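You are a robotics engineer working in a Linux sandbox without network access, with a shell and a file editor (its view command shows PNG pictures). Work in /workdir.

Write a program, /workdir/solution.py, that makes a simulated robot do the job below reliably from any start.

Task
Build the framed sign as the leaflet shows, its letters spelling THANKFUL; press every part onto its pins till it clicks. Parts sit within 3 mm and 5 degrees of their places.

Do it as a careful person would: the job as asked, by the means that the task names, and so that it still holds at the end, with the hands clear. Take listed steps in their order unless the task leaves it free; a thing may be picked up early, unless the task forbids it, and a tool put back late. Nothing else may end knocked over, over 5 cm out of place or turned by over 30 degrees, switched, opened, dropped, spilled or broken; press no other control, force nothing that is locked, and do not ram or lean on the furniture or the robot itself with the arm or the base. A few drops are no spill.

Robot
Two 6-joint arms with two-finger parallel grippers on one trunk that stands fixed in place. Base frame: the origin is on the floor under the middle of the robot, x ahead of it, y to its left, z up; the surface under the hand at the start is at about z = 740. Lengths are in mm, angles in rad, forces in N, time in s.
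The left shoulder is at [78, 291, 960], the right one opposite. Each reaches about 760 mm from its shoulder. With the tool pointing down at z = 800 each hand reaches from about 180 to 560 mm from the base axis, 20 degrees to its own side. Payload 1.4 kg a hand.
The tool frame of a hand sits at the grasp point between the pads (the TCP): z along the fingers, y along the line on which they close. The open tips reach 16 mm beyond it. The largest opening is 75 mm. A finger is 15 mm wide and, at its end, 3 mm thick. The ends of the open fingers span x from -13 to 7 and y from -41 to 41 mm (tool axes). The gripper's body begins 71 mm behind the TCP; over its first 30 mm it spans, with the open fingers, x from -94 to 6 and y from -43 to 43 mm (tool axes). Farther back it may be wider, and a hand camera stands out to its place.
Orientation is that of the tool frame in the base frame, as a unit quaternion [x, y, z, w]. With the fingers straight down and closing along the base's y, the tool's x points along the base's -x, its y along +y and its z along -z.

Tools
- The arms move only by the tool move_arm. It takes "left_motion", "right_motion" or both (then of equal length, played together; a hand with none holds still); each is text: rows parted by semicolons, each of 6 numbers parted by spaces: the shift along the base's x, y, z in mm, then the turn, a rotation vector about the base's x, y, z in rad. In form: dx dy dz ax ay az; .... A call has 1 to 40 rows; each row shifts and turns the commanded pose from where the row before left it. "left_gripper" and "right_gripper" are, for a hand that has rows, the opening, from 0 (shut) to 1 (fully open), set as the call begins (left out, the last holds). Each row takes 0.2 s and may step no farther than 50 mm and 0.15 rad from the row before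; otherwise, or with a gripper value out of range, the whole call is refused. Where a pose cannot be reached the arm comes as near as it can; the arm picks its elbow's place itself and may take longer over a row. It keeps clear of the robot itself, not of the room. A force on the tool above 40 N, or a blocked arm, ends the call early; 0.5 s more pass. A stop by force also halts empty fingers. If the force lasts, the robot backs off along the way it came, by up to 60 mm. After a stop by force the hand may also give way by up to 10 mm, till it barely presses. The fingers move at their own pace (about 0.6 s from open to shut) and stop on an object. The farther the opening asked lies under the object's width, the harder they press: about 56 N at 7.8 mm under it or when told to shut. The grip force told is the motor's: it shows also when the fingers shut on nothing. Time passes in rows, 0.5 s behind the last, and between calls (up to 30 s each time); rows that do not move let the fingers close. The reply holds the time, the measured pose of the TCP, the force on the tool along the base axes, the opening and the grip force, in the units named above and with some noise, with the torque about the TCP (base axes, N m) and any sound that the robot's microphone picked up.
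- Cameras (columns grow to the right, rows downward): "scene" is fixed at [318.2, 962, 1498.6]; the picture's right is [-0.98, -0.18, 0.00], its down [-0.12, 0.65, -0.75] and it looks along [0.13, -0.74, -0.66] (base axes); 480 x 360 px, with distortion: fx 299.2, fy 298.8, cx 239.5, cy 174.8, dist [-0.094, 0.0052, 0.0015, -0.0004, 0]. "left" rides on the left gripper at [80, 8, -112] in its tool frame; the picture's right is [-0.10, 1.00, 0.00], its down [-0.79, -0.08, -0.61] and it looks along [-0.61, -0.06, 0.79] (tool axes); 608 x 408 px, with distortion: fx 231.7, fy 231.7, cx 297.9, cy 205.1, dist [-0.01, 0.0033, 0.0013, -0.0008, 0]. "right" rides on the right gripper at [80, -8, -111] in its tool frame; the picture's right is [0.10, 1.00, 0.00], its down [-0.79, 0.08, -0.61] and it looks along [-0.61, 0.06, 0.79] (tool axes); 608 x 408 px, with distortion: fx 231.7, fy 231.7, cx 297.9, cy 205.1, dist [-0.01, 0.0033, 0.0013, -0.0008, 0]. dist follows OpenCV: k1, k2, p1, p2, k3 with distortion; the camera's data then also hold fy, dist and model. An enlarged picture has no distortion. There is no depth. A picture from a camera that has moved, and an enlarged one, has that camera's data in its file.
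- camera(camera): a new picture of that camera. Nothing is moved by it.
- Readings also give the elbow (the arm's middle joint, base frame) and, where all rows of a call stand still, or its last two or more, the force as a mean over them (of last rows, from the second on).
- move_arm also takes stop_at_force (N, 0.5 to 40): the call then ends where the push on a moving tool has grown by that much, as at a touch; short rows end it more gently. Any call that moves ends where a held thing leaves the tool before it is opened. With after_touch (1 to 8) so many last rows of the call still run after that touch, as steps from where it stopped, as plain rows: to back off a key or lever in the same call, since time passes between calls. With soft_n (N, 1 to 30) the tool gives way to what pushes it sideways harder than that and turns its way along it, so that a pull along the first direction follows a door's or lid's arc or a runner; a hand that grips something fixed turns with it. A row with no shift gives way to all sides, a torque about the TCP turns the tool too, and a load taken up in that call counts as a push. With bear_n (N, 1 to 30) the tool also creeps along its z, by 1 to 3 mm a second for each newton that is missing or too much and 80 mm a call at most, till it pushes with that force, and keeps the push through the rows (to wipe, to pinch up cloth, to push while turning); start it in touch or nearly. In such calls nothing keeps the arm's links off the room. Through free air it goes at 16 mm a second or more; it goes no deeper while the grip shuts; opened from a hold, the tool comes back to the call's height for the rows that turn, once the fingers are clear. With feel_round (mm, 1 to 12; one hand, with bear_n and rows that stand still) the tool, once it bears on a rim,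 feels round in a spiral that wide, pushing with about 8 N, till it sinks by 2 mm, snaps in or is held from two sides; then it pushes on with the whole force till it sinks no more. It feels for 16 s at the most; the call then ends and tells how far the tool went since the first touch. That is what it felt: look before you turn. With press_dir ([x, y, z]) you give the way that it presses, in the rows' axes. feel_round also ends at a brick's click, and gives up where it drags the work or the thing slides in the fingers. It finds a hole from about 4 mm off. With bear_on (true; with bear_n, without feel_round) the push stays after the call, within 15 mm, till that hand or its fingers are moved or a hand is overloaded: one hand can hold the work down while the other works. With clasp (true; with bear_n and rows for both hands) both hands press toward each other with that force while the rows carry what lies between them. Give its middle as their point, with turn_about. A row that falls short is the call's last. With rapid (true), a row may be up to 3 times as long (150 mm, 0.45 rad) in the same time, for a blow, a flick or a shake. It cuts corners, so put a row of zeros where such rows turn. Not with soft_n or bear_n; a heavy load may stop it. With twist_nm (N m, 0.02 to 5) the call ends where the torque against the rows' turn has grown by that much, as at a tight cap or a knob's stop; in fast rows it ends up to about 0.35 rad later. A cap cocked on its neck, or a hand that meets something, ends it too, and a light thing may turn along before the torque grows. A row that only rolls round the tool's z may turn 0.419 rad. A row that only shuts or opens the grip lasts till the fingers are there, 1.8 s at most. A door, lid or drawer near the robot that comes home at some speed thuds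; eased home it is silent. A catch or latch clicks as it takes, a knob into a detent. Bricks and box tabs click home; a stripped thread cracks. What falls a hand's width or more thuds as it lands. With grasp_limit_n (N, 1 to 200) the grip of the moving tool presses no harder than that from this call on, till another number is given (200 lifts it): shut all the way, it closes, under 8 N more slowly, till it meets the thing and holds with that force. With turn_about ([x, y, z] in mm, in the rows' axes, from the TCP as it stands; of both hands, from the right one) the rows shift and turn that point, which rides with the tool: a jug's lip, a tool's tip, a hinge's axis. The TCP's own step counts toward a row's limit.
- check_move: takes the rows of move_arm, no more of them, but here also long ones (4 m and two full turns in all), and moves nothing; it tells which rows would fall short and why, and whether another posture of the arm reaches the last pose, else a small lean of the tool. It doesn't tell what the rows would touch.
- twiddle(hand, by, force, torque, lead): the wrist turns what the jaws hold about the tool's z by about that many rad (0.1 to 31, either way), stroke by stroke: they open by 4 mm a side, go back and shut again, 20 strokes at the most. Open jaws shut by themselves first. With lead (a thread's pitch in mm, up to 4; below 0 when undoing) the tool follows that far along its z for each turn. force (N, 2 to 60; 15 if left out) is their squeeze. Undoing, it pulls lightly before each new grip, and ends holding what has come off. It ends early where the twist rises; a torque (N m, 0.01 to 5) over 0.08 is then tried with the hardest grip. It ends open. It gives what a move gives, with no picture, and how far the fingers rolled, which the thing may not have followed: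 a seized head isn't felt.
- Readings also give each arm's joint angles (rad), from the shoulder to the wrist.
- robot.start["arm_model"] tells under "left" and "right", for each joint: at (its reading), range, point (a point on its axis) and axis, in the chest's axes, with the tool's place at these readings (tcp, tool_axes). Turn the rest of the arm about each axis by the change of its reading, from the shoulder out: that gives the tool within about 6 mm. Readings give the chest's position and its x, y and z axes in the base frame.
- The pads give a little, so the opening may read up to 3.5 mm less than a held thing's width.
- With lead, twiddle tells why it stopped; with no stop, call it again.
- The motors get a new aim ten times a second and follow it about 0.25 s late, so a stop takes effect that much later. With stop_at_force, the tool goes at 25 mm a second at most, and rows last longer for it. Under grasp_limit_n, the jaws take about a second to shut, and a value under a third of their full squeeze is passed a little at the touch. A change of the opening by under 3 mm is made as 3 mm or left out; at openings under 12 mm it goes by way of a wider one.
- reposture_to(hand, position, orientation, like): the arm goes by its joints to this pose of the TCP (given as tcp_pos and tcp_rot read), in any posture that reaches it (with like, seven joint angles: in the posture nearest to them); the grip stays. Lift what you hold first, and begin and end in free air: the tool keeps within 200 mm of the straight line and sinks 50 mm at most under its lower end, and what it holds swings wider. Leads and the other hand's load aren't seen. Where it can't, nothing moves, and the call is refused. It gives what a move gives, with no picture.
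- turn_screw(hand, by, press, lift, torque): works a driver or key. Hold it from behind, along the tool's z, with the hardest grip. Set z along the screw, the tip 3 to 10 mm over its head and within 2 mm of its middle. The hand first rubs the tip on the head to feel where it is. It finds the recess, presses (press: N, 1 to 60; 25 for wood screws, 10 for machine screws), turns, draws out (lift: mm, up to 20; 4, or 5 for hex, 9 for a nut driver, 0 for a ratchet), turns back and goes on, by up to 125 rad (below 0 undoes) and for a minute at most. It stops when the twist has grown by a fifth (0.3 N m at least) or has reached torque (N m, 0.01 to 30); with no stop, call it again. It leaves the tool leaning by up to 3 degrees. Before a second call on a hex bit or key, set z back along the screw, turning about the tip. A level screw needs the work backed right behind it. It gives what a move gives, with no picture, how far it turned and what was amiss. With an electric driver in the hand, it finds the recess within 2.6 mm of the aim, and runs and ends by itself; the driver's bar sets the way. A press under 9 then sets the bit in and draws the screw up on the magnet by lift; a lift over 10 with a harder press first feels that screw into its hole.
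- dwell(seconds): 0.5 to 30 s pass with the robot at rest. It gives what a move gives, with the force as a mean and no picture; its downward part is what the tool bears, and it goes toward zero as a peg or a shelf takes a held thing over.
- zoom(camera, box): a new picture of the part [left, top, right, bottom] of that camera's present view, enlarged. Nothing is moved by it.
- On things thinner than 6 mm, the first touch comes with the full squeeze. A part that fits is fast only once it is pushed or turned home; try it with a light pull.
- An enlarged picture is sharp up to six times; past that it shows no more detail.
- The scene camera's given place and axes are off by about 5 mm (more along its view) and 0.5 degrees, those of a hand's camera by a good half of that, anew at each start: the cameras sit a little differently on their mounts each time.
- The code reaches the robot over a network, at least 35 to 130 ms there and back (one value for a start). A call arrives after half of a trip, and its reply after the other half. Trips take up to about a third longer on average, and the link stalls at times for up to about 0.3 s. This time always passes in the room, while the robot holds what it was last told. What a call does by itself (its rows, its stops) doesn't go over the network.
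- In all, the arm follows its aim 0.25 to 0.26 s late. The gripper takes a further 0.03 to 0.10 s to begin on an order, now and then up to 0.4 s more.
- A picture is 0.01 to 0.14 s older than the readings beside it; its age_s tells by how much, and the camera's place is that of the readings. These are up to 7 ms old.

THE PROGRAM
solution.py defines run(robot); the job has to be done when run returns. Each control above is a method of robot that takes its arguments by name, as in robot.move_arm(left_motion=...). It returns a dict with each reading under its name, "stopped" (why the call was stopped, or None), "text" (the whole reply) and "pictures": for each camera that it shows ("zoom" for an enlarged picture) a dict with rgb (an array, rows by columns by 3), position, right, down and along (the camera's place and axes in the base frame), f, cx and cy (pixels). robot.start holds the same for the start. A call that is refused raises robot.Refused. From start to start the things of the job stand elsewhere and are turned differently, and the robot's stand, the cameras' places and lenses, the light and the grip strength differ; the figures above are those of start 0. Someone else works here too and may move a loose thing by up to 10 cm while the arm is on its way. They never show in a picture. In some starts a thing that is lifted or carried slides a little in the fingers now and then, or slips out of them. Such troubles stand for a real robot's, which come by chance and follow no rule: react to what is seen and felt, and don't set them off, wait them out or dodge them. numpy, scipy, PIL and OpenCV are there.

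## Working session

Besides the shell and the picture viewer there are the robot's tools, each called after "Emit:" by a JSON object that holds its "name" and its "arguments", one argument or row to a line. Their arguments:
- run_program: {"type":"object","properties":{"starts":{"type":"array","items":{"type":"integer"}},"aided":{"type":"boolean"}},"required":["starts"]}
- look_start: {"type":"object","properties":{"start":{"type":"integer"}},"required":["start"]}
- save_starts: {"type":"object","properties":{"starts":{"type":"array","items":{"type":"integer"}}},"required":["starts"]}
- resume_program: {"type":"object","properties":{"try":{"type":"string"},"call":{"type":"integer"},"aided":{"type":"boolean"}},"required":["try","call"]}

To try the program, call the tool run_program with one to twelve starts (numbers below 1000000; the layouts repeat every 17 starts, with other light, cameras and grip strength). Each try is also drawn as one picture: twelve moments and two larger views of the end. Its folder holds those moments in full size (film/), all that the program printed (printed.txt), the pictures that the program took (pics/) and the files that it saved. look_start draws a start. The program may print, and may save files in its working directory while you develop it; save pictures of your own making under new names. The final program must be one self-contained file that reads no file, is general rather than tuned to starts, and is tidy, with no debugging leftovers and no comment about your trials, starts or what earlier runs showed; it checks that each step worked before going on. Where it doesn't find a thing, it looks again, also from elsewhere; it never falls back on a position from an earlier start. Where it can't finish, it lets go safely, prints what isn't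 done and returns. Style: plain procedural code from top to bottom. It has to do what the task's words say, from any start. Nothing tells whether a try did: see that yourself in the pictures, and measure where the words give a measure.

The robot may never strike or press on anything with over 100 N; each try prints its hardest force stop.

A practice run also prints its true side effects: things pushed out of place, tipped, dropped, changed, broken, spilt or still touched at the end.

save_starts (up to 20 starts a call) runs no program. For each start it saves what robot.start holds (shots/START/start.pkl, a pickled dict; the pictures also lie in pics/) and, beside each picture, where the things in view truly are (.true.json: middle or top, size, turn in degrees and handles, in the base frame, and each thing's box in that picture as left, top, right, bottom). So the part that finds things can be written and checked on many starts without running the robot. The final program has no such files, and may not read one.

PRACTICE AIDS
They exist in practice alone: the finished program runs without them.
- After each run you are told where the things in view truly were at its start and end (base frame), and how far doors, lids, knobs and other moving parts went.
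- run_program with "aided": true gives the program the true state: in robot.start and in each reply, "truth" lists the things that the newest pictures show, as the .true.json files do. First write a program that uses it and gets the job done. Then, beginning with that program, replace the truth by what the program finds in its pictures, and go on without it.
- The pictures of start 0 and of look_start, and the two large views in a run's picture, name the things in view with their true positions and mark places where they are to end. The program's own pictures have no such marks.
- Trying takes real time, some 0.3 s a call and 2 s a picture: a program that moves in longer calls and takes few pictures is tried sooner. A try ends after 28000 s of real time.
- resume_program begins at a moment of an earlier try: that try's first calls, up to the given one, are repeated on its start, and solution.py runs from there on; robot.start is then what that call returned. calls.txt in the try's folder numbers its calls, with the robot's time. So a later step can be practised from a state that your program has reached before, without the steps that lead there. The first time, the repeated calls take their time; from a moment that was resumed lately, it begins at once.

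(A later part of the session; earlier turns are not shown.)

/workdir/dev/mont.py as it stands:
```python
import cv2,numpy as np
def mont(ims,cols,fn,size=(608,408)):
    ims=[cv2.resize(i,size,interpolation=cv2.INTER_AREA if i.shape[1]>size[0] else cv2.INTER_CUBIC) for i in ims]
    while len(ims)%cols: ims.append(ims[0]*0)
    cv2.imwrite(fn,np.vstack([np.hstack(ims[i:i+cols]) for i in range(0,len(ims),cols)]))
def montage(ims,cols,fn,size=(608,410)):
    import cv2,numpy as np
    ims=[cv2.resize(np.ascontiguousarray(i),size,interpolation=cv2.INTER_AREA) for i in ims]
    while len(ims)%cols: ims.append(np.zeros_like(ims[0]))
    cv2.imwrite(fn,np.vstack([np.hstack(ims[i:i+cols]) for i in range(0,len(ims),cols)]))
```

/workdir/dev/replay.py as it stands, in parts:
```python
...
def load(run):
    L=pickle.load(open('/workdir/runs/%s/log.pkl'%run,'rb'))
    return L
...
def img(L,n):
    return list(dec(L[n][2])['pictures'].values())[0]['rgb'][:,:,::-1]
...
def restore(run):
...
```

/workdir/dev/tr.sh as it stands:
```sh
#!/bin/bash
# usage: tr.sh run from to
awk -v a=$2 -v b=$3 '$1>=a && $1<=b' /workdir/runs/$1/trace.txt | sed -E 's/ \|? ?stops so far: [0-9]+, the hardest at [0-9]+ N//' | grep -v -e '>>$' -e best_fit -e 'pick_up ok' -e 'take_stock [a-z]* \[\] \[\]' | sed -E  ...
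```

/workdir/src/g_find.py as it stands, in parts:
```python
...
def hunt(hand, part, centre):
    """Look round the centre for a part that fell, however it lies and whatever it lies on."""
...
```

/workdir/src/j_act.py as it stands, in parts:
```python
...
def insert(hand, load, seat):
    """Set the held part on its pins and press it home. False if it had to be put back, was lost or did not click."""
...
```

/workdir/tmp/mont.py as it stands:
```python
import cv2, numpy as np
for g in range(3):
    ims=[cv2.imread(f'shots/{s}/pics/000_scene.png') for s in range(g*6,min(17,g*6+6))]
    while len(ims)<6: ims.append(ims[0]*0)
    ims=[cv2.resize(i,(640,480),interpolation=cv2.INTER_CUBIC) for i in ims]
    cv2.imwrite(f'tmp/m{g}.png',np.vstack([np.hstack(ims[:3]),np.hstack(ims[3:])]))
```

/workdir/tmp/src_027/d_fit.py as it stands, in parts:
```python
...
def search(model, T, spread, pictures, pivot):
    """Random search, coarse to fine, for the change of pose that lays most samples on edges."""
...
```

```bash
cd /workdir; dev/tr.sh 028_start42 418 448; dev/tr.sh 028_start42 564 575;echo; dev/tr.sh 028_start43 100 185 | grep -v -e push ; ls runs/028_start43/o*
```

```text
420 m_load (36.1 -0.5 22.5 179.9d) s0.99 m1.00 n227 mk 32 [0.39 -0.19 0.14 | -0.02 0.37 -0.12] gap 21.2
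420 m_board (339.2 -27.7 741.6 -87.6d) s0.95 m0.89 n816 mk 324 [-0.32 -0.25 -0.66 | 0.02 0.03 -0.07] rel [-0.45 -1.00 24.51 | -0.08 0.53 0.14]
422 line_up [0.07 -0.05 0.04 | 0.10 0.01 0.06]
424 push 3 [-0.62 -1.19 9.18 | -0.05 0.18 -0.10] [-0.8 1.2 11.3]
425 push 0 [-0.07 -1.12 10.11 | 0.04 0.28 -0.18] [ 0. -1. 5.7]
429 m_load (36.2 -0.5 22.3 179.9d) s0.99 m1.00 n228 mk 32 [0.03 -0.00 -0.13 | -0.01 0.22 0.00] gap 21.2
429 m_board (338.7 -28.1 741.6 -87.7d) s0.95 m0.90 n830 mk 331 [-0.57 -0.38 0.06 | -0.01 -0.00 -0.06] rel [-0.39 -0.97 25.76 | 0.05 0.18 -0.20]
434 line_up [0.89 -0.05 0.51 | 0.01 -0.03 -0.04]
436 push 3 [-0.53 -0.60 9.26 | 0.03 -0.15 -0.04]
437 push 0 [0.09 -0.45 9.74 | 0.28 -0.40 -0.09]
443 m_load (36.3 -0.2 21.6 179.7d) s0.99 m1.00 n241 mk 32 [0.11 0.25 -0.69 | -0.08 0.77 -0.21] gap 21.2
448 put_down c:long rail (339.6 509.9 740.0 116.4d) (341.1 509.1 740.0 116.4d)
448 insert LONG RAIL!
448 == PICK left long rail (476.0 425.0 740.0 95.7d) (27.6 0.0 30.1 180.0d) tilt 0.20 
564 take_stock right ['short rail'] [[374, -398, 4242, 0]]
564 grab short rail False gap 35.6 of 21.8 
564 pick_up nopick:short rail
568 == PICK right short rail (428.7 -394.4 740.0 -0.9d) (-1.0 0.0 35.6 180.0d) tilt 0.00 
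572 measure short rail (428.8 -396.7 741.2 -1.1d) s0.99 m0.88 n303 mk 32 [0.11 -2.30 1.24 | 0.13 0.59 -0.17]
575 measure short rail (428.1 -396.9 741.4 -1.1d) s0.97 m0.75 n337 mk 32 [-0.75 -0.23 0.19 | 0.02 -0.08 0.00]

100 == SLIDE ['(-120.5 -94.9 28.7 -120.0d) t0.0', '(170.0 75.0 28.7 -0.0d) t0.0'] (415.3 -37.6 740.0 -163.4d) (333.0 -35.0 740.0 -90.0d)
105 measure board (415.7 -35.9 739.2 -163.4d) s0.96 m0.80 n530 mk 96 [0.36 1.77 -0.84 | 0.04 0.09 0.03]
108 measure board (415.9 -35.2 739.2 -163.3d) s0.89 m0.80 n571 mk 96 [0.18 0.64 0.07 | 0.01 0.03 0.03]
113 grab board gap 5.4 of 6.0 [-0.36 -0.01 0.21 | 0.10 0.10 -0.21]
117 measure board (414.6 -37.1 740.2 -163.4d) s0.88 m0.82 n325 mk 72 [-1.27 -1.85 0.93 | -0.13 0.09 -0.02]
120 measure board (415.2 -37.6 739.9 -163.5d) s0.86 m0.83 n314 mk 72 [0.58 -0.49 -0.22 | -0.02 -0.02 -0.10]
124 grab board gap 5.2 of 6.0 [0.62 0.02 -0.76 | 0.13 0.18 0.03]
131 measure board (331.9 -34.2 740.6 -89.9d) s0.98 m0.88 n315 mk 72 [0.31 -0.69 0.63 | -0.00 0.09 0.40]
131 slide_board slide (333.0 -35.0 740.0 -90.0d) (331.9 -34.2 740.6 -89.9d)
131 == PICK left top plank (506.2 330.7 740.0 -90.5d) (-2.4 0.0 20.1 180.0d) tilt 0.20 
136 measure top plank False (506.9 330.3 739.5 -90.9d) s0.42 m0.00 n419 mk 40 [0.68 -0.38 -0.50 | -0.14 -0.79 -0.40]
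136 grab top plank False gap 68.4 of 54.4 
136 pick_up nopick:top plank
140 take_stock left ['top plank'] [[507, 374, 16279, 0], [820, 3, 55354, 1]]
144 take_stock left [] [[813, 15, 19547, 1]]
144 == PICK left top plank (507.9 431.3 740.0 -90.7d) (-31.0 0.0 19.2 180.0d) tilt 0.00 
148 measure top plank (507.7 432.6 739.3 -90.7d) s1.00 m1.00 n285 mk 27 [-0.25 1.33 -0.74 | -0.05 0.11 -0.04]
151 measure top plank (507.7 432.6 738.9 -90.7d) s1.00 m1.00 n241 mk 16 [-0.00 -0.01 -0.35 | -0.01 -0.01 0.01]
156 grab top plank gap 53.6 of 54.4 [0.78 0.57 0.36 | 0.07 -0.15 -0.29]
160 m_load (-32.4 -0.1 18.6 179.9d) s1.00 m1.00 n232 mk 73 [-1.42 -0.05 -0.56 | -0.04 -0.36 -0.08] gap 53.6
160 m_board False (333.0 -27.7 738.9 -90.3d) s0.83 m0.12 n116 mk 28 [1.08 6.55 -1.13 | 0.16 -0.08 -0.32] rel [2.49 0.07 50.87 | 0.19 -0.38 -0.36]
164 m_load (-32.4 -0.0 18.7 179.9d) s1.00 m1.00 n232 mk 73 [-0.03 0.00 0.01 | 0.00 0.01 -0.00] gap 53.6
169 put_down c:top plank (507.7 432.6 740.0 -90.7d) (507.4 432.8 740.0 -90.8d)
169 insert TOP PLANK!
177 take_stock right [] [[546, -269, 364, 0], [818, -109, 51146, 1]]
177 == PICK left top plank (507.4 432.8 740.0 -90.8d) (-31.0 0.0 19.2 180.0d) tilt 0.00 
182 measure top plank (508.1 432.7 739.3 -90.7d) s1.00 m1.00 n286 mk 32 [0.67 -0.06 -0.68 | -0.08 0.07 0.06]
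185 measure top plank (508.0 432.6 739.1 -90.8d) s1.00 m1.00 n240 mk 15 [-0.12 -0.15 -0.20 | -0.04 -0.00 -0.04]
runs/028_start43/o0136_measure.jpg
runs/028_start43/o0160_board.jpg
runs/028_start43/o0655_hunt.jpg
runs/028_start43/o0741_hunt.jpg
runs/028_start43/o0789_hunt.jpg
```

```bash
cd /workdir; dev/tr.sh 028_start42 358 420 full; dev/tr.sh 028_start42 500 560; cat > tmp/a.py <<'E'
import sys,glob;sys.path.insert(0,'dev')
from replay import *
from mont import montage
L=restore('028_start42/ck0448.pkl')
L2=load('028_start43')
montage([img(L,419),img(L,420),cv2.imread('runs/028_start43/o0160_board.jpg'),img(L2,160)],2,'tmp/m.png',(760,510))
E
python tmp/a.py
```

```text
358 insert WORD PLANK
358 == PICK left long rail (342.4 506.3 740.0 116.2d) (27.6 0.0 30.1 180.0d) tilt 0.20 
363 measure long rail (340.9 508.6 740.3 116.1d) s1.00 m1.00 n363 mk 16 [-1.52 2.29 0.35 | -0.35 -0.16 -0.05] [0.39 0.75 0.33 0.31 0.49 0.03]
366 measure long rail (339.6 509.9 740.4 116.4d) s0.94 m0.88 n450 mk 16 [-1.34 1.34 0.02 | 0.04 0.02 0.28] [0.27 0.53 0.25 0.14 0.16 0.02]
369 grab long rail gap 21.2 of 21.8 [0.42 0.61 0.68 | -0.13 0.44 -0.29]
374 m_load (34.3 -0.1 24.3 -179.6d) s0.99 m1.00 n207 mk 26 [1.22 -0.13 0.34 | 0.11 0.72 0.34] [1.26 0.11 0.59 0.66 0.29 0.16] gap 21.2
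374 m_board (339.8 -27.4 742.0 -87.5d) s0.94 m0.86 n958 mk 358 [-0.37 -0.76 1.99 | 0.09 0.27 -0.06] [0.14 0.19 0.37 0.09 0.12 0.06] rel [-1.34 -5.81 46.67 | 0.27 0.26 0.0
377 m_load (34.4 -0.2 24.7 -179.7d) s0.99 m1.00 n205 mk 26 [0.12 -0.11 0.43 | 0.01 -0.17 -0.02] [1.25 0.12 0.6 0.66 0.29 0.16] gap 21.2
377 m_board (340.3 -27.1 741.8 -87.4d) s0.95 m0.87 n792 mk 316 [0.54 0.30 -0.21 | -0.10 0.02 0.09] [0.16 0.18 0.34 0.08 0.1 0.05] rel [-0.86 -1.44 20.63 | 0.18 0.57 0.05]
382 line_up [-0.15 0.36 0.20 | -0.11 -0.02 -0.12]
384 push 3 [-1.02 0.18 9.23 | -0.41 0.31 0.01] [-2.1 3.4 5.7]
385 push 0 [-0.02 0.84 10.26 | -0.76 0.47 0.15] [-1.8 2.8 1.2]
389 m_load (34.5 -0.3 24.4 -179.8d) s0.99 m1.00 n209 mk 28 [0.13 -0.08 -0.38 | -0.02 0.36 -0.13] [1.26 0.12 0.61 0.66 0.29 0.16] gap 21.2
389 m_board (339.4 -28.1 742.6 -87.6d) s0.94 m0.87 n791 mk 311 [-0.89 -0.92 0.84 | -0.02 -0.12 -0.19] [0.16 0.18 0.33 0.07 0.09 0.05] rel [-2.38 -1.57 20.95 | -0.28 0.29 
394 line_up [-1.56 0.00 0.96 | 0.21 0.16 -0.22]
396 push 3 [-0.96 0.09 8.71 | -0.01 0.21 -0.04] [ 1.3 -2.4 10. ]
397 push 0 [-0.86 0.91 9.55 | 0.05 0.12 0.13] [-0.7 -2.5 4.8]
401 m_load (35.1 -0.3 23.3 -179.9d) s0.99 m1.00 n219 mk 32 [0.56 0.05 -1.03 | 0.01 0.79 -0.08] [1.26 0.12 0.62 0.66 0.28 0.17] gap 21.2
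401 m_board (338.9 -28.3 742.0 -87.6d) s0.95 m0.87 n800 mk 322 [-0.54 -0.20 -0.65 | 0.02 0.04 -0.02] [0.16 0.17 0.34 0.08 0.1 0.05] rel [-1.43 -2.74 24.63 | -0.06 0.92 0.
402 line_up [-0.23 -0.20 -0.57 | 0.01 -0.00 0.06]
404 push 3 [0.60 -1.81 9.40 | 0.09 -0.07 0.06] [-0.4 -1.9 10.7]
405 push 0 [1.31 -1.46 9.78 | 0.11 -0.07 -0.10] [-1.2 2.9 4.3]
409 m_load (35.7 -0.3 22.3 -179.9d) s1.00 m1.00 n224 mk 32 [0.68 -0.01 -1.02 | 0.02 0.87 -0.08] [1.25 0.11 0.62 0.65 0.27 0.18] gap 21.2
409 m_board (339.5 -27.4 742.2 -87.5d) s0.95 m0.88 n867 mk 324 [0.67 0.82 0.28 | -0.04 0.02 0.09] [0.11 0.17 0.27 0.07 0.09 0.05] rel [-1.28 -3.28 25.01 | 0.16 1.08 0.05]
413 line_up [-0.15 -0.10 -0.14 | -0.09 -0.15 -0.11]
415 push 3 [-1.80 -0.44 9.29 | -0.02 0.06 -0.13] [-0.6 -2. 11.4]
416 push 0 [-1.06 -0.75 9.74 | -0.09 0.16 -0.22] [ 0.4 -0.1 7. ]
420 m_load (36.1 -0.5 22.5 179.9d) s0.99 m1.00 n227 mk 32 [0.39 -0.19 0.14 | -0.02 0.37 -0.12] [1.24 0.11 0.63 0.65 0.26 0.18] gap 21.2
420 m_board (339.2 -27.7 741.6 -87.6d) s0.95 m0.89 n816 mk 324 [-0.32 -0.25 -0.66 | 0.02 0.03 -0.07] [0.15 0.18 0.33 0.08 0.09 0.05] rel [-0.45 -1.00 24.51 | -0.08 0.53 0
503 m_load (32.4 -0.2 25.8 -179.9d) s0.98 m1.00 n182 mk 16 [-0.60 -0.23 1.87 | 0.01 -1.23 0.13] gap 21.2
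503 m_board (339.2 -28.3 742.6 -87.6d) s0.94 m0.86 n847 mk 359 [0.52 -0.20 2.65 | -0.02 0.23 0.05] rel [0.61 -3.78 45.11 | 0.38 -0.84 0.55]
506 m_load (32.6 -0.1 25.2 -179.9d) s1.00 m1.00 n183 mk 16 [0.19 0.11 -0.60 | 0.01 0.14 0.01] gap 21.2
506 m_board (339.8 -27.2 741.7 -87.5d) s0.95 m0.87 n890 mk 323 [0.57 1.04 -0.90 | 0.02 0.08 0.14] rel [0.15 -3.40 23.63 | 0.01 -0.26 -0.35]
511 line_up [-0.63 0.62 0.56 | 0.20 0.20 -0.04]
513 push 3 [-1.31 -1.02 10.47 | -0.02 0.37 -0.03]
514 push 0 [-0.49 -1.01 11.29 | 0.06 0.13 -0.02] [ 0.1 -0.3 1.9]
518 m_load (32.7 -0.4 26.1 -180.0d) s1.00 m1.00 n182 mk 16 [0.12 -0.26 0.82 | -0.03 -0.07 -0.14] gap 21.2
518 m_board (339.1 -28.0 741.8 -87.6d) s0.95 m0.86 n784 mk 318 [-0.61 -0.82 0.05 | 0.00 -0.03 -0.10] rel [-1.29 -0.76 23.90 | 0.02 0.06 0.21]
521 line_up [-0.19 0.10 -0.10 | 0.06 -0.04 0.05]
523 push 3 [0.70 1.35 0.91 | 0.03 0.38 0.13] [-1.6 3. 2.9]
524 push 8 [0.10 1.00 -0.05 | -0.13 0.54 0.12] [ 0.5 -2.1 11. ]
525 push 12 [-0.50 0.91 -1.04 | -0.38 0.94 0.27] [-1.2 1. 14.8]
526 >> heard: snap
526 push 16 [-1.37 0.56 -2.35 | -0.46 1.03 0.19] [-0.6 0.1 19. ]
527 push 0 [-0.23 1.26 -0.78 | -0.21 0.62 0.12] [ 0.8 -3.7 7.3]
529 insert LONG RAIL
529 == PICK left long rail (342.6 505.4 740.0 117.2d) (-61.0 0.0 29.2 180.0d) tilt 0.00 
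533 measure long rail (342.3 504.4 740.6 117.0d) s1.00 m0.94 n290 mk 16 [-0.24 -1.01 0.60 | -0.43 -0.23 -0.15]
536 measure long rail (343.0 502.8 740.2 116.8d) s1.00 m0.94 n251 mk 16 [0.70 -1.59 -0.43 | -0.02 -0.01 -0.21]
539 grab long rail gap 21.2 of 21.8 [0.96 0.58 -0.18 | -0.34 -0.15 0.45]
544 m_load (-62.3 -0.0 29.8 179.8d) s0.98 m1.00 n154 mk 32 [-1.30 -0.05 0.57 | -0.01 -0.38 -0.20] gap 21.2
544 m_board (339.1 -27.6 740.9 -87.6d) s0.93 m0.88 n915 mk 410 [-0.05 0.42 0.88 | 0.03 0.34 -0.04] rel [1.68 4.37 49.20 | 0.41 -0.37 0.65]
547 m_load (-61.9 0.0 29.7 179.9d) s0.92 m0.97 n156 mk 32 [0.37 0.06 -0.10 | -0.00 0.58 0.06] gap 21.2
547 m_board (339.1 -27.6 741.1 -87.6d) s0.93 m0.91 n781 mk 331 [0.01 0.05 0.20 | -0.00 -0.00 0.02] rel [-1.35 0.31 20.71 | -0.07 0.69 0.09]
552 line_up [0.07 0.99 -0.74 | -0.13 -0.09 0.10]
554 push 3 [-0.49 0.68 2.54 | 0.41 -0.30 0.01] [ 1. -0.9 2.3]
555 push 8 [-0.41 0.41 1.07 | 0.25 -0.30 0.01] [ 0.2 -0.6 6.5]
556 push 12 [-0.95 0.49 -0.68 | 0.41 -0.46 0.09] [ 2.6 -1.4 13.8]
557 push 16 [-0.74 -0.05 -1.94 | 0.33 -0.38 0.17]
558 >> heard: snap
558 push 20 [-1.08 -0.34 -3.07 | 0.33 -0.54 0.17] [ 2.2 -1.6 21.8]
559 push 0 [-0.26 0.74 0.34 | 0.57 -0.62 0.01] [-3.7 2.7 1.5]
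```

View /workdir/tmp/m.png

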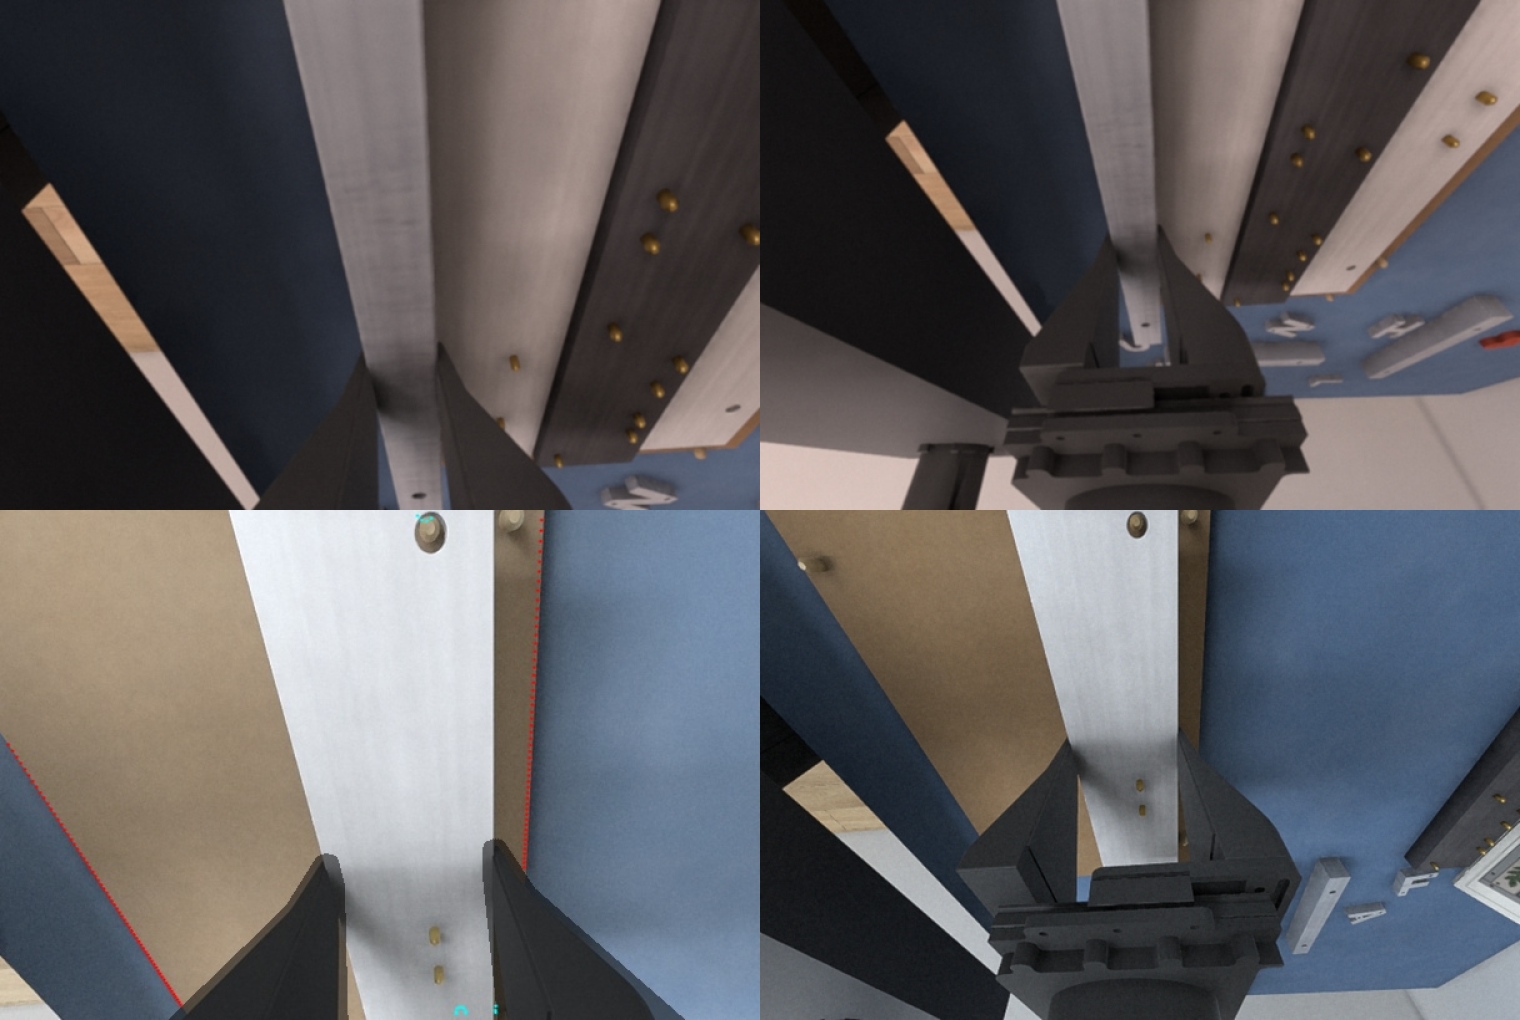

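```bash
cd /workdir; cat > dev/ins2.py <<'E'
import sys,glob,re,collections,numpy as np
D=collections.defaultdict(list)
for r in sorted(glob.glob('runs/%s_*/trace.txt'%sys.argv[1])):
    key=None
    for l in open(r):
        m=re.search(r'== PICK (\w+) (.*?) \(.*?\) \((\S+) (\S+) \S+ (\S+)d\) tilt (\S+)',l)
        if m:
            kind,x,yaw=m[2],float(m[3]),float(m[5]);n=0;tips=0
            big='rail' in kind or 'plank' in kind
            key=(kind,int(round(x*np.cos(np.radians(yaw))/30)*30) if big else 0,m[6] if 'rail' in kind else '')
        if ' push 3 ' in l and not tips:n+=1
        if 'tips:' in l:tips=1
        m=re.search(r' insert (.*)',l)
        if m and n:D[key].append(str(n)+'t'*tips+'!'*('!' in l))
for k in sorted(D):
    c=collections.Counter(D[k]);print(k,' '.join('%s:%d'%i for i in sorted(c.items())))
E
python dev/ins2.py '02[3-8]'
```

```text
('A', 0, '') 1:13 2:2 4:2
('F', 0, '') 1:14 2:1
('H', 0, '') 1:15 2:2
('K', 0, '') 1:14 4:1
('L', 0, '') 1:15
('N', 0, '') 1:15 2:2
('T', 0, '') 1:13 2:3 3:1
('U', 0, '') 1:13 1t!:2 2:1
('bottom plank', -60, '') 1:2
('bottom plank', -30, '') 1:3
('bottom plank', 0, '') 1:9 2t:1
('bottom plank', 30, '') 1:2
('bottom plank', 60, '') 1:1
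('heart', 0, '') 1:13 2:1
('left sprig', 0, '') 1:14
('long rail', -30, '0.00') 1t!:1
('long rail', -30, '0.20') 1:16 2:1 6!:1
('long rail', -30, '0.40') 1:4 2:3 4:2
('long rail', 60, '0.00') 1:1
('long rail', 60, '0.20') 1:8 1t!:1
('right sprig', 0, '') 1:14
('short rail', -60, '0.20') 1t!:1
('short rail', -30, '0.20') 1:1
('short rail', 0, '0.00') 1:8 1t!:1
('short rail', 0, '0.20') 1:8 1t!:1
('short rail', 0, '0.40') 1:14
('short rail', 30, '0.00') 1t!:1
('short rail', 30, '0.20') 1:3
('top plank', -30, '') 1:4
('top plank', 0, '') 1:12
('top plank', 30, '') 1:1
('top plank', 60, '') 1:1
('word plank', 0, '') 1:9 1t:1 2:2 3:1
('word plank', 30, '') 1:3 2t:1
('word plank', 60, '') 1:1
```

```bash
cd /workdir; grep -n -E "U" runs/028_start46/trace.txt | grep -v -e take_stock -e best_fit | sed -E 's/ +/ /g' | cut -c1-200 | grep -v measure; echo; dev/tr.sh 028_start35 385 430 | cut -c1-200
```

```text
68:140 t176 == PICK right U (345.4 -16.0 740.0 126.8d) (0.0 13.4 20.1 90.0d) tilt 0.20 
72:148 t198 grab U True gap 31.6 of 33.0 [0.10 -0.63 -1.12 | -0.20 0.26 0.06]
75:152 t204 put_down c:U! (254.4 -284.0 740.0 -175.7d) None
76:155 t206 hunt U (324.5 -71.7 740.0 -53.9d) False up 0.00 [('0.98', '1.00', '0.0'), ('0.98', '1.00', '3.1'), ('0.30', '0.16', '1.2'), ('0.32', '0.39', '1.5')]
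78:157 t214 == PICK right U (324.5 -71.7 740.0 -53.9d) (-0.0 10.0 19.2 -90.0d) tilt 0.00 
82:165 t233 grab U True gap 31.7 of 33.0 [-0.32 -0.10 0.04 | 0.14 -0.37 -0.12]
85:174 t245 put_down c:U (400.0 -377.3 740.0 -66.7d) (400.9 -377.2 740.0 -66.5d)
388:715 t1045 == PICK right U (400.9 -377.2 740.0 -66.5d) (-0.0 2.0 19.2 -90.0d) tilt 0.00 
392:723 t1055 grab U True gap 31.5 of 33.0 [0.52 -0.52 -0.06 | 0.10 0.02 -0.01]
406:743 t1078 tips:U
423:769 t1108 insert U!
424:769 t1108 == PICK left U (339.0 -124.4 779.4 91.5d) (0.0 -5.2 -5.6 -90.0d) tilt 2.34 up 3.14 release 1.10 z71 open 14
428:778 t1123 grab U True gap 31.3 of 33.0 [0.92 -0.14 -0.38 | 0.29 -0.31 -0.07]
430:785 t1138 put_down c:U (371.7 260.3 810.6 -166.2d) None
431:790 t1153 hunt U (340.5 229.5 740.0 -82.1d) False up 0.00 [('0.99', '1.00', '3.1'), ('0.99', '1.00', '3.1'), ('0.99', '1.00', '3.1'), ('0.99', '1.00', '0.0')]
433:792 t1161 == PICK left U (340.5 229.5 740.0 -82.1d) (-0.0 -0.8 20.2 -90.0d) tilt 0.40 
437:800 t1169 grab U True gap 31.3 of 33.0 [0.22 0.21 -0.34 | 0.14 -0.22 0.20]
452:823 t1202 tips:U
469:849 t1243 insert U!
470:849 t1243 == RAKE right U (338.1 -125.5 779.3 91.6d) tilt 3.10 (26.6 -11.7 -9.1 -82.3d) [ 0.24 -23. 0. ]
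473:859 t1260 rake r:U! None
474:864 t1273 hunt U (338.2 -126.1 779.1 93.1d) True up 3.14 [('1.00', '1.00', '0.0'), ('1.00', '1.00', '3.1'), ('0.99', '1.00', '3.1'), ('1.00', '1.00', '0.0')]
476:866 t1283 == PICK right U (338.2 -126.1 779.1 93.1d) (0.0 -2.6 -7.4 -90.0d) tilt 2.35 up 3.14 release 1.10 z74 open 14
480:875 t1293 grab U True gap 31.3 of 33.0 [0.42 -0.09 0.02 | 0.08 -0.19 -0.18]
487:882 t1309 put_down c:U (382.1 -297.8 814.3 -3.4d) None
489:885 t1314 hunt U (316.3 -385.9 740.0 167.4d) False up 0.00 [('0.99', '1.00', '0.0'), ('0.99', '1.00', '3.1'), ('0.35', '0.00', '1.5'), ('0.39', '0.00', '1.5')]
492:887 t1322 == PICK right U (316.3 -385.9 740.0 167.4d) (-0.0 10.0 19.2 -90.0d) tilt 0.00 
502:896 t1332 grab U True gap 31.7 of 33.0 [0.75 -0.27 -0.47 | 0.25 -0.22 -0.06]
525:912 t1354 insert U

389 take_stock left ['top plank'] [[809, 91, 29362, 1], [474, 121, 45105, 0]]
391 take_stock left ['top plank'] []
394 take_stock right ['top plank'] [[555, 91, 8047, 0], [784, -63, 22112, 1]]
398 take_stock right ['top plank'] [[468, 158, 23348, 0], [483, -709, 119911, 1]]
402 take_stock right ['top plank'] [[753, -662, 7834, 1], [469, 153, 24341, 0]]
404 take_stock right ['top plank'] [[613, 50, 1406, 0], [809, -94, 28553, 1], [439, -733, 130894, 1]]
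408 take_stock right ['top plank'] [[593, -683, 17700, 1], [258, -740, 43893, 1]]
411 hunt top plank None False [('0.16', '0.10', '0.2'), ('0.14', '0.04', '0.2'), ('0.21', '0.28', '0.1'), ('0.16', '0.03', '0.4')]
418 take_stock left ['top plank'] [[434, 322, 307, 0], [443, 297, 313, 0], [490, 118, 25739, 0], [780, -59, 34798, 0]]
420 hunt top plank None False [('0.16', '0.20', '0.2'), ('0.11', '0.04', '0.2'), ('0.59', '0.20', '0.2'), ('0.08', '0.00', '0.2')]
426 take_stock left ['top plank'] [[484, 118, 18659, 0], [818, 99, 30156, 1]]
428 t
```

```bash
cd /workdir; grep -n -E "DROP|hunt top|RAKE" runs/028_start35/trace.txt runs/028_start39/trace.txt | cut -c1-210; ls runs/028_start35/o* runs/028_start39/o*; cat > tmp/a.py <<'E'
import sys,glob;sys.path.insert(0,'dev')
from replay import *
from mont import montage
a=sorted(glob.glob('runs/028_start35/o*hunt.jpg'));b=sorted(glob.glob('runs/028_start39/o*hunt.jpg'))
montage([cv2.imread(f) for f in a[2:6]+b[1:3]],3,'tmp/m.png',(608,408))
E
python tmp/a.py
```

```text
runs/028_start35/trace.txt:93:186 t261 == DROP DROP:N (290.6 -338.6 796.0 -28.3d) 0.00
runs/028_start35/trace.txt:112:227 t342 == DROP DROP:K (411.1 -247.2 811.0 -77.5d) 1.20
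runs/028_start35/trace.txt:143:299 t473 == DROP DROP:top plank (434.2 94.6 796.0 -90.4d) 0
runs/028_start35/trace.txt:145:308 t495 hunt top plank None False  [('0.80', '0.25', '0.3'), ('0.80', '0.27', '0.3'), ('0.80', '0.25', '0.3'), ('0.80', '0.27', '0.3')]
runs/028_start35/trace.txt:148:318 t539 hunt top plank (448.3 94.3 753.9 -90.3d) True up 0.53 [('0.92', '1.00', '0.5'), ('0.92', '1.00', '0.5'), ('0.92', '1.00', '0.5'), ('0.90', '0.83', '0.5')]
runs/028_start35/trace.txt:150:320 t556 == RAKE left top plank (448.3 94.3 753.9 -90.3d) tilt 0.54 (-84.6 -10.3 28.0 -18.8d) [-34.03 -12.76   0.  ]
runs/028_start35/trace.txt:154:332 t576 hunt top plank None False  [('0.18', '0.34', '0.2'), ('0.19', '0.40', '0.2'), ('0.09', '0.01', '0.2'), ('0.31', '0.08', '0.1')]
runs/028_start35/trace.txt:156:336 t593 hunt top plank None False  [('0.10', '0.02', '0.1'), ('0.19', '0.25', '0.1'), ('0.08', '0.00', '0.4'), ('0.31', '0.07', '0.2')]
runs/028_start35/trace.txt:160:344 t612 hunt top plank None False  [('0.08', '0.00', '0.2'), ('0.08', '0.00', '0.4'), ('0.14', '0.11', '0.3'), ('0.19', '0.19', '0.0')]
runs/028_start35/trace.txt:163:350 t634 hunt top plank None False  [('0.18', '0.21', '0.2'), ('0.31', '0.00', '0.8'), ('0.10', '0.15', '0.1'), ('0.09', '0.04', '0.2')]
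runs/028_start35/trace.txt:165:354 t651 hunt top plank None False  [('0.53', '0.33', '0.2'), ('0.45', '0.28', '0.3'), ('0.57', '0.24', '0.2'), ('0.63', '0.44', '0.2')]
runs/028_start35/trace.txt:169:361 t666 hunt top plank None False  [('0.63', '0.44', '0.2'), ('0.55', '0.40', '0.4'), ('0.59', '0.35', '0.0'), ('0.61', '0.42', '0.1')]
runs/028_start35/trace.txt:172:366 t682 hunt top plank None False  [('0.14', '0.19', '0.1'), ('0.07', '0.04', '0.1'), ('0.08', '0.03', '0.0'), ('0.10', '0.03', '0.1')]
runs/028_start35/trace.txt:174:371 t702 hunt top plank None False  [('0.09', '0.00', '0.1'), ('0.07', '0.07', '0.1'), ('0.11', '0.01', '0.2'), ('0.14', '0.30', '0.1')]
runs/028_start35/trace.txt:193:411 t767 hunt top plank None False  [('0.16', '0.10', '0.2'), ('0.14', '0.04', '0.2'), ('0.21', '0.28', '0.1'), ('0.16', '0.03', '0.4')]
runs/028_start35/trace.txt:198:420 t787 hunt top plank None False  [('0.16', '0.20', '0.2'), ('0.11', '0.04', '0.2'), ('0.59', '0.20', '0.2'), ('0.08', '0.00', '0.2')]
runs/028_start39/trace.txt:98:207 t258 == DROP DROP:top plank (481.9 263.5 796.0 -91.1d) 0
runs/028_start39/trace.txt:100:216 t288 hunt top plank None False  [('0.82', '0.00', '0.2'), ('0.82', '0.00', '0.2'), ('0.78', '0.00', '0.1'), ('0.79', '0.00', '0.1')]
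runs/028_start39/trace.txt:104:228 t341 hunt top plank None False  [('0.23', '0.19', '0.1'), ('0.85', '0.00', '0.2'), ('0.84', '0.00', '0.2'), ('0.84', '0.00', '0.2')]
runs/028_start39/trace.txt:108:240 t383 hunt top plank None False  [('0.18', '0.11', '0.1'), ('0.89', '0.00', '0.2'), ('0.89', '0.00', '0.2'), ('0.89', '0.00', '0.2')]
runs/028_start39/trace.txt:110:248 t430 hunt top plank None False  [('0.11', '0.00', '0.2'), ('0.86', '0.00', '0.2'), ('0.86', '0.00', '0.2'), ('0.86', '0.00', '0.2')]
runs/028_start39/trace.txt:114:260 t474 hunt top plank None False  [('0.10', '0.00', '0.1'), ('0.92', '0.00', '0.2'), ('0.92', '0.00', '0.2'), ('0.92', '0.00', '0.2')]
runs/028_start39/trace.txt:118:268 t503 hunt top plank None False  [('0.61', '0.55', '0.1'), ('0.73', '0.62', '0.1'), ('0.70', '0.60', '0.1'), ('0.61', '0.43', '0.1')]
runs/028_start39/trace.txt:122:277 t524 hunt top plank None False  [('0.69', '0.63', '0.3'), ('0.58', '0.46', '0.2'), ('0.55', '0.42', '0.2'), ('0.55', '0.36', '0.2')]
runs/028_start35/o0145_hunt.jpg
runs/028_start35/o0194_hunt.jpg
runs/028_start35/o0235_hunt.jpg
runs/028_start35/o0256_hunt.jpg
runs/028_start35/o0308_hunt.jpg
runs/028_start35/o0318_hunt.jpg
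runs/028_start35/o0332_hunt.jpg
runs/028_start35/o0336_hunt.jpg
runs/028_start35/o0344_hunt.jpg
runs/028_start35/o0350_hunt.jpg
runs/028_start35/o0354_hunt.jpg
runs/028_start35/o0361_hunt.jpg
runs/028_start35/o0366_hunt.jpg
runs/028_start35/o0371_hunt.jpg
runs/028_start35/o0411_hunt.jpg
runs/028_start35/o0420_hunt.jpg
runs/028_start39/o0145_hunt.jpg
runs/028_start39/o0216_hunt.jpg
runs/028_start39/o0228_hunt.jpg
runs/028_start39/o0240_hunt.jpg
runs/028_start39/o0248_hunt.jpg
runs/028_start39/o0260_hunt.jpg
runs/028_start39/o0268_hunt.jpg
runs/028_start39/o0277_hunt.jpg
```

View /workdir/tmp/m.png

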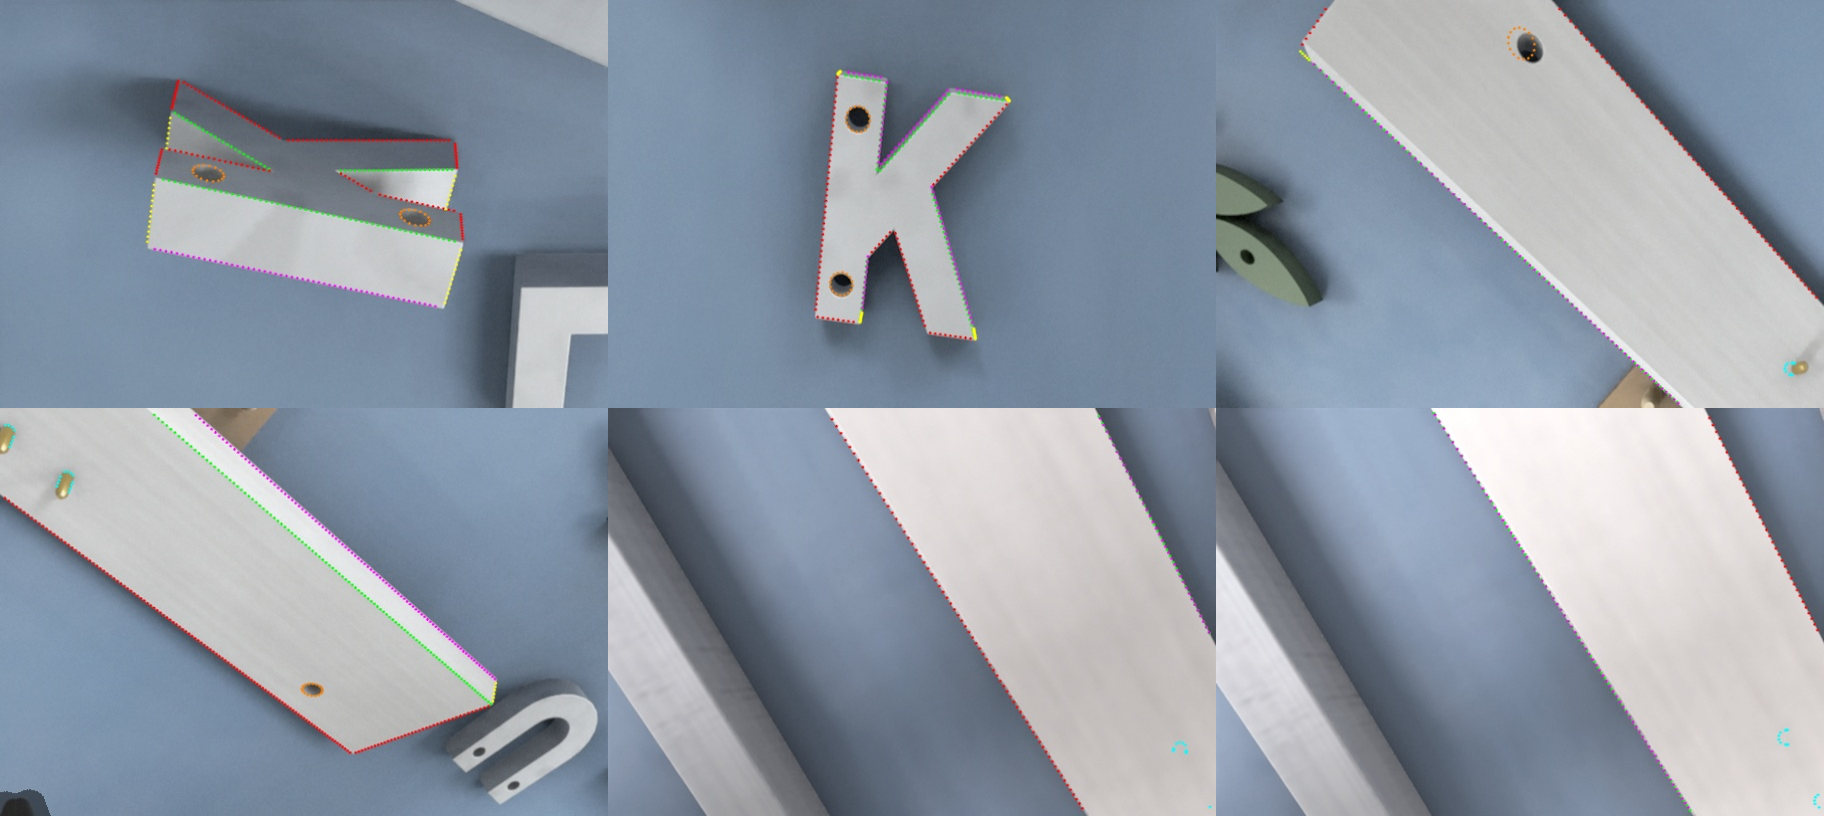

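```bash
cd /workdir; grep -B7 -A6 "r:shortR!\|r:short rail!" runs/028_start50/trace.txt | head -16 | sed -E 's/ +/ /g'| cut -c1-190; echo; grep -B5 -A6 "r:word plank!" runs/028_start36/trace.txt | sed -E 's/ +/ /g'| cut -c1-190; echo; dev/tr.sh 028_start35 139 160; grep -h "stopped in row" runs/028_*/trace.txt | grep -v "held thing" | cut -c1-150; grep -c "out of reach" runs/028_*/trace.txt | tr '\n' ' '
```

```text
388 t495 >> heard: snap
388 t495 push 12 [0.99 0.71 -0.21 | 0.16 -0.15 -0.17] [ 0.8 -0.8 14.1]
389 t496 push 0 [0.14 0.83 0.38 | 0.03 -0.04 -0.27] [2. 0.4 6.1]
391 t500 insert SHORT RAIL
391 t500 == RAKE right short rail (611.5 -324.9 740.0 90.1d) tilt 0.30 (0.6 -24.6 18.2 -176.6d) [-52.9 -3.2 0. ]
393 t506 take_stock right [] []
395 t506 measure short rail False (608.9 -324.0 739.7 90.1d) s0.93 m0.31 n157 mk 16 [-2.57 0.81 -0.28 | -0.17 -0.23 0.03] [0.59 0.23 0.33 0.34 1.39 0.04]
395 t506 rake r:short rail! None
399 t510 best_fit short rail (611.7 -326.7 740.1 89.9d) s0.98 m0.91 n468 lead 1.88
399 t510 take_stock right [] [[662, -711, 2055, 1]]
399 t510 == RAKE right short rail (611.8 -326.6 740.0 89.9d) tilt 0.30 (1.8 -24.4 18.2 -171.8d) [-67.33 -9.51 0. ]
401 t518 take_stock right [] []
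403 t518 measure short rail True (608.7 -326.3 739.4 89.9d) s0.97 m0.69 n157 mk 16 [-3.14 0.31 -0.58 | -0.20 -0.03 0.08] [0.25 0.18 0.39 0.32 0.57 0.04]
411 t526 measure short rail True (542.8 -336.3 740.3 99.0d) s0.98 m0.81 n181 mk 16 [-3.63 -0.50 0.34 | -0.64 -0.16 9.04] [0.43 0.21 0.3 0.38 1.01 0.03]
--
512 t650 push 20 [-32.46 -3.28 12.09 | -1.24 -2.67 -1.26] [ 0.6 0.6 27.1]

297 t404 measure_load True (0.7 0.3 21.6 -0.7d) s1.00 m1.00 n270 mk 60 [-0.63 0.31 -1.43 | -0.15 0.54 -0.56] [0.35 0.18 0.54 0.45 0.25 0.31] gap 42.8
302 t411 put_down c:A (377.4 197.0 740.0 -85.3d) (377.2 197.5 740.0 -85.0d)
302 t411 == RAKE left word plank (673.4 113.7 740.0 -90.1d) tilt 0.55 (-4.5 -10.8 34.8 159.3d) [-133.67 50.82 0. ]
305 t428 take_stock left [] []
307 t428 measure word plank False (673.5 94.1 739.9 -90.1d) s0.72 m0.07 n480 mk 128 [0.07 -19.64 -0.14 | -0.10 -1.41 -0.02] [0.09 0.43 0.2 0.17 0.29 0.05]
307 t428 rake r:word plank! None
311 t433 best_fit word plank (673.9 85.9 740.7 -89.8d) s0.99 m0.97 n717 lead 1.14
311 t433 take_stock left [] []
311 t433 == RAKE left word plank (673.9 85.9 740.0 -89.8d) tilt 0.55 (-6.3 -10.2 34.8 -17.8d) [-150.59 47.82 0. ]
313 t443 take_stock left [] []
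315 t443 measure word plank True (674.5 81.7 741.6 -90.3d) s1.00 m1.00 n338 mk 65 [0.58 -4.21 1.63 | -0.25 0.02 -0.48] [0.16 0.08 0.19 0.16 0.17 0.09]
323 t454 measure word plank True (529.8 125.5 740.6 -89.9d) s1.00 m0.99 n380 mk 88 [-0.98 -1.73 0.56 | -0.25 0.12 0.41] [0.15 0.07 0.19 0.14 0.17 0.08]

139 >> stopped in row 4 (right hand): the held thing left the tool; the commanded pose is now the measured one
141 pick_up nopick:short rail
145 hunt short rail (557.3 -274.8 740.0 90.3d) False up 0.00 [('0.96', '0.88', '0.0'), ('0.96', '0.84', '0.0'), ('0.94', '0.72', '0.0'), ('0.94', '0.69', '0.0')]
147 == PICK right short rail (557.3 -274.8 740.0 90.3d) (-1.4 0.0 29.7 -0.0d) tilt 0.20 
150 take_stock right ['short rail', 'L'] [[771, -193, 3614, 0], [533, -235, 5406, 0]]
150 grab short rail False gap 36.1 of 21.8 
150 pick_up nopick:short rail
154 take_stock right ['L'] [[701, -671, 12110, 1], [803, -51, 16322, 1]]
157 == PICK right short rail (534.7 -253.3 740.0 91.5d) (-1.0 0.0 35.6 180.0d) tilt 0.00 
runs/028_start35/trace.txt:2 runs/028_start36/trace.txt:3 runs/028_start39/trace.txt:0 runs/028_start41/trace.txt:0 runs/028_start42/trace.txt:0 runs/028_start43/trace.txt:0 runs/028_start45/trace.txt:0 runs/028_start46/trace.txt:5 runs/028_start48/trace.txt:3 runs/028_start50/trace.txt:2 
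```

```bash
cd /workdir; for s in 35 36 46 48 50; do grep -B1 "out of reach" runs/028_start$s/trace.txt | grep -v '^--' | sed -E 's/ +/ /g'| cut -c1-200 | head -6; done; dev/tr.sh 028_start50 470 530 | cut -c1-150
```

```text
226 t339 pick_up ok
227 t342 >> right hand out of reach, approached as far as the arm can: row 12 (row 12: the arm would meet the robot's body; short by 19.0 mm and 0.0 rad)
227 t342 == DROP DROP:K (411.1 -247.2 811.0 -77.5d) 1.20
228 t343 >> right hand out of reach, approached as far as the arm can: row 1 (row 1: the arm would meet the robot's body; short by 12.0 mm and 0.0 rad)
176 t235 grab board True gap 5.3 of 6.0 [0.00 -0.33 0.27 | 0.18 -0.08 -0.13]
181 t247 >> right hand out of reach, approached as far as the arm can: row 2 (row 2: the arm would meet the robot's body; short by 9.0 mm and 0.0 rad)
183 t247 == SLIDE ['(-169.0 72.6 29.6 -90.0d) t0.2', '(169.0 72.6 29.6 -90.0d) t0.2'] (343.1 -16.6 740.0 -79.6d) (333.0 -35.0 740.0 -90.0d)
184 t250 >> right hand out of reach, approached as far as the arm can: row 1 (row 1: the arm would meet the robot's body; short by 18.0 mm and 0.0 rad)
194 t260 grab board True gap 5.3 of 6.0 [-0.74 -0.32 -1.32 | -0.07 0.00 -0.03]
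195 t261 >> right hand out of reach, approached as far as the arm can: row 1 (row 1: the arm would meet the robot's body; short by 18.0 mm and 0.0 rad)
570 t822 pick_up ok
571 t826 >> right hand out of reach, approached as far as the arm can: row 22 (row 22: the arm would meet the robot's body; short by 4.0 mm and 0.017 rad)
571 t826 == DROP DROP:N (333.3 -116.5 811.0 -107.5d) 1.20
572 t828 >> right hand out of reach, approached as far as the arm can: row 2 (row 2: the arm would meet the robot's body; short by 9.0 mm and 0.0 rad)
574 t830 >> right hand out of reach, approached as far as the arm can: row 3 (row 3: the arm would meet the robot's body; short by 10.0 mm and 0.0 rad)
987 t1460 == DROP DROP:L (349.9 -179.0 811.0 -81.0d) 1.20
612 t907 pick_up ok
613 t912 >> right hand out of reach, approached as far as the arm can: row 18 (row 18: the arm would meet the robot's body; short by 5.0 mm and 0.017 rad)
613 t912 == DROP DROP:T (341.0 -176.6 811.0 82.1d) 1.20
614 t913 >> right hand out of reach, approached as far as the arm can: row 1 (row 1: the arm would meet the robot's body; short by 11.0 mm and 0.0 rad)
616 t915 >> right hand out of reach, approached as far as the arm can: row 1 (row 1: the arm would meet the robot's body; short by 3.0 mm and 0.0 rad)
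918 t1258 == DROP DROP:right sprig (330.5 -254.3 811.0 -127.2d) 1.20
919 t1259 >> right hand out of reach, approached as far as the arm can: row 2 (row 2: the arm would meet the robot's body; short by 8.0 mm and 0.0 rad)
921 t1261 >> right hand out of reach, approached as far as the arm can: row 2 (row 2: the arm would meet the robot's body; short by 10.0 mm and 0.0 rad)
470 push 16 [94.45 -2.13 13.10 | -1.18 -1.52 -0.07] [-0.1 1. 23.2]
471 push 20 [95.29 -3.44 12.51 | -1.17 -1.63 0.04] [ 0. -0.3 27.1]
472 push 24 [96.27 -4.14 11.90 | -1.17 -1.86 0.15] [-0.7 -0.6 28.3]
473 push 28 [97.85 -5.01 9.65 | -0.95 -2.09 0.12]
474 push 0 [94.44 -1.99 13.62 | -0.15 -1.66 0.03] [-0.7 0.5 17.2]
479 line_up [0.08 0.59 -0.09 | -0.06 -0.25 0.11]
481 push 3 [17.28 -0.86 14.15 | -1.25 -1.13 -0.19] [-0.6 -0.1 4.1]
482 push 8 [17.31 -1.50 13.64 | -1.36 -1.24 -0.06] [-2.4 0.2 9.6]
483 push 12 [17.67 -1.60 13.17 | -1.02 -1.36 -0.10] [ 1. -0.3 17.1]
484 push 16 [17.97 -1.53 12.66 | -1.14 -1.36 -0.09] [-1.2 1.7 21.4]
485 push 20 [18.66 -2.20 11.97 | -1.02 -1.59 0.01] [-0.5 0.4 26.1]
486 push 24 [20.84 -3.07 9.87 | -1.13 -1.81 0.02] [-1.9 0.4 28.8]
487 push 28 [22.88 -3.45 7.95 | -1.28 -2.14 -0.20] [-0.3 -0.1 33.9]
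488 push 0 [18.40 -0.85 13.41 | -0.59 -1.38 -0.27] [ 1.4 -0.7 17.4]
493 line_up [-0.20 -0.93 1.00 | -0.16 0.05 -0.10]
495 push 3 [145.62 -0.36 14.27 | -1.26 -1.53 -0.28] [-1. 0.1 8.3]
496 push 8 [145.45 -0.79 13.96 | -1.36 -1.64 -0.15]
497 push 12 [145.23 -1.13 13.56 | -1.46 -1.64 -0.03] [-0.9 0. 21. ]
498 push 16 [145.62 -1.82 13.36 | -1.45 -1.64 0.09] [-0.4 -1. 26.1]
499 push 20 [147.26 -2.95 12.75 | -1.46 -1.97 0.08] [-1. -0.4 28.4]
500 push 24 [148.73 -4.06 10.84 | -1.70 -2.19 -0.01] [-0.2 0.4 30.3]
501 push 0 [145.54 -1.53 13.70 | -1.13 -1.64 -0.07]
506 line_up [-0.22 0.45 0.76 | 0.08 -0.30 0.23]
508 push 3 [-35.29 -1.08 14.53 | -1.33 -1.43 -0.42] [-2.6 1.1 4.3]
509 push 8 [-35.05 -2.15 14.01 | -1.39 -1.77 -0.76] [-2.1 0.4 11. ]
510 push 12 [-34.56 -1.98 13.78 | -1.43 -2.22 -1.00] [-1.6 0.9 16.1]
511 push 16 [-34.45 -2.52 13.49 | -1.13 -2.45 -1.27] [-0.8 -0.2 20.2]
512 push 20 [-32.46 -3.28 12.09 | -1.24 -2.67 -1.26]
513 push 24 [-31.19 -3.93 10.37 | -1.27 -3.13 -1.38] [-0.4 -0.1 29.5]
514 push 0 [-34.08 -1.47 14.89 | -0.61 -2.81 -1.68] [-0.5 0.7 11.5]
515 insert SHORT RAIL!
515 == RAKE left short rail (335.2 133.6 776.0 0.2d) tilt 3.03 (-39.8 23.0 -8.6 160.0d) [-8.86 33.4 0. ]
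519 measure short rail (335.1 133.6 775.0 0.1d) s0.96 m0.81 n152 mk 16 [-0.16 0.08 -1.04 | -0.94 0.00 -0.18]
525 rake r:short rail! None
```

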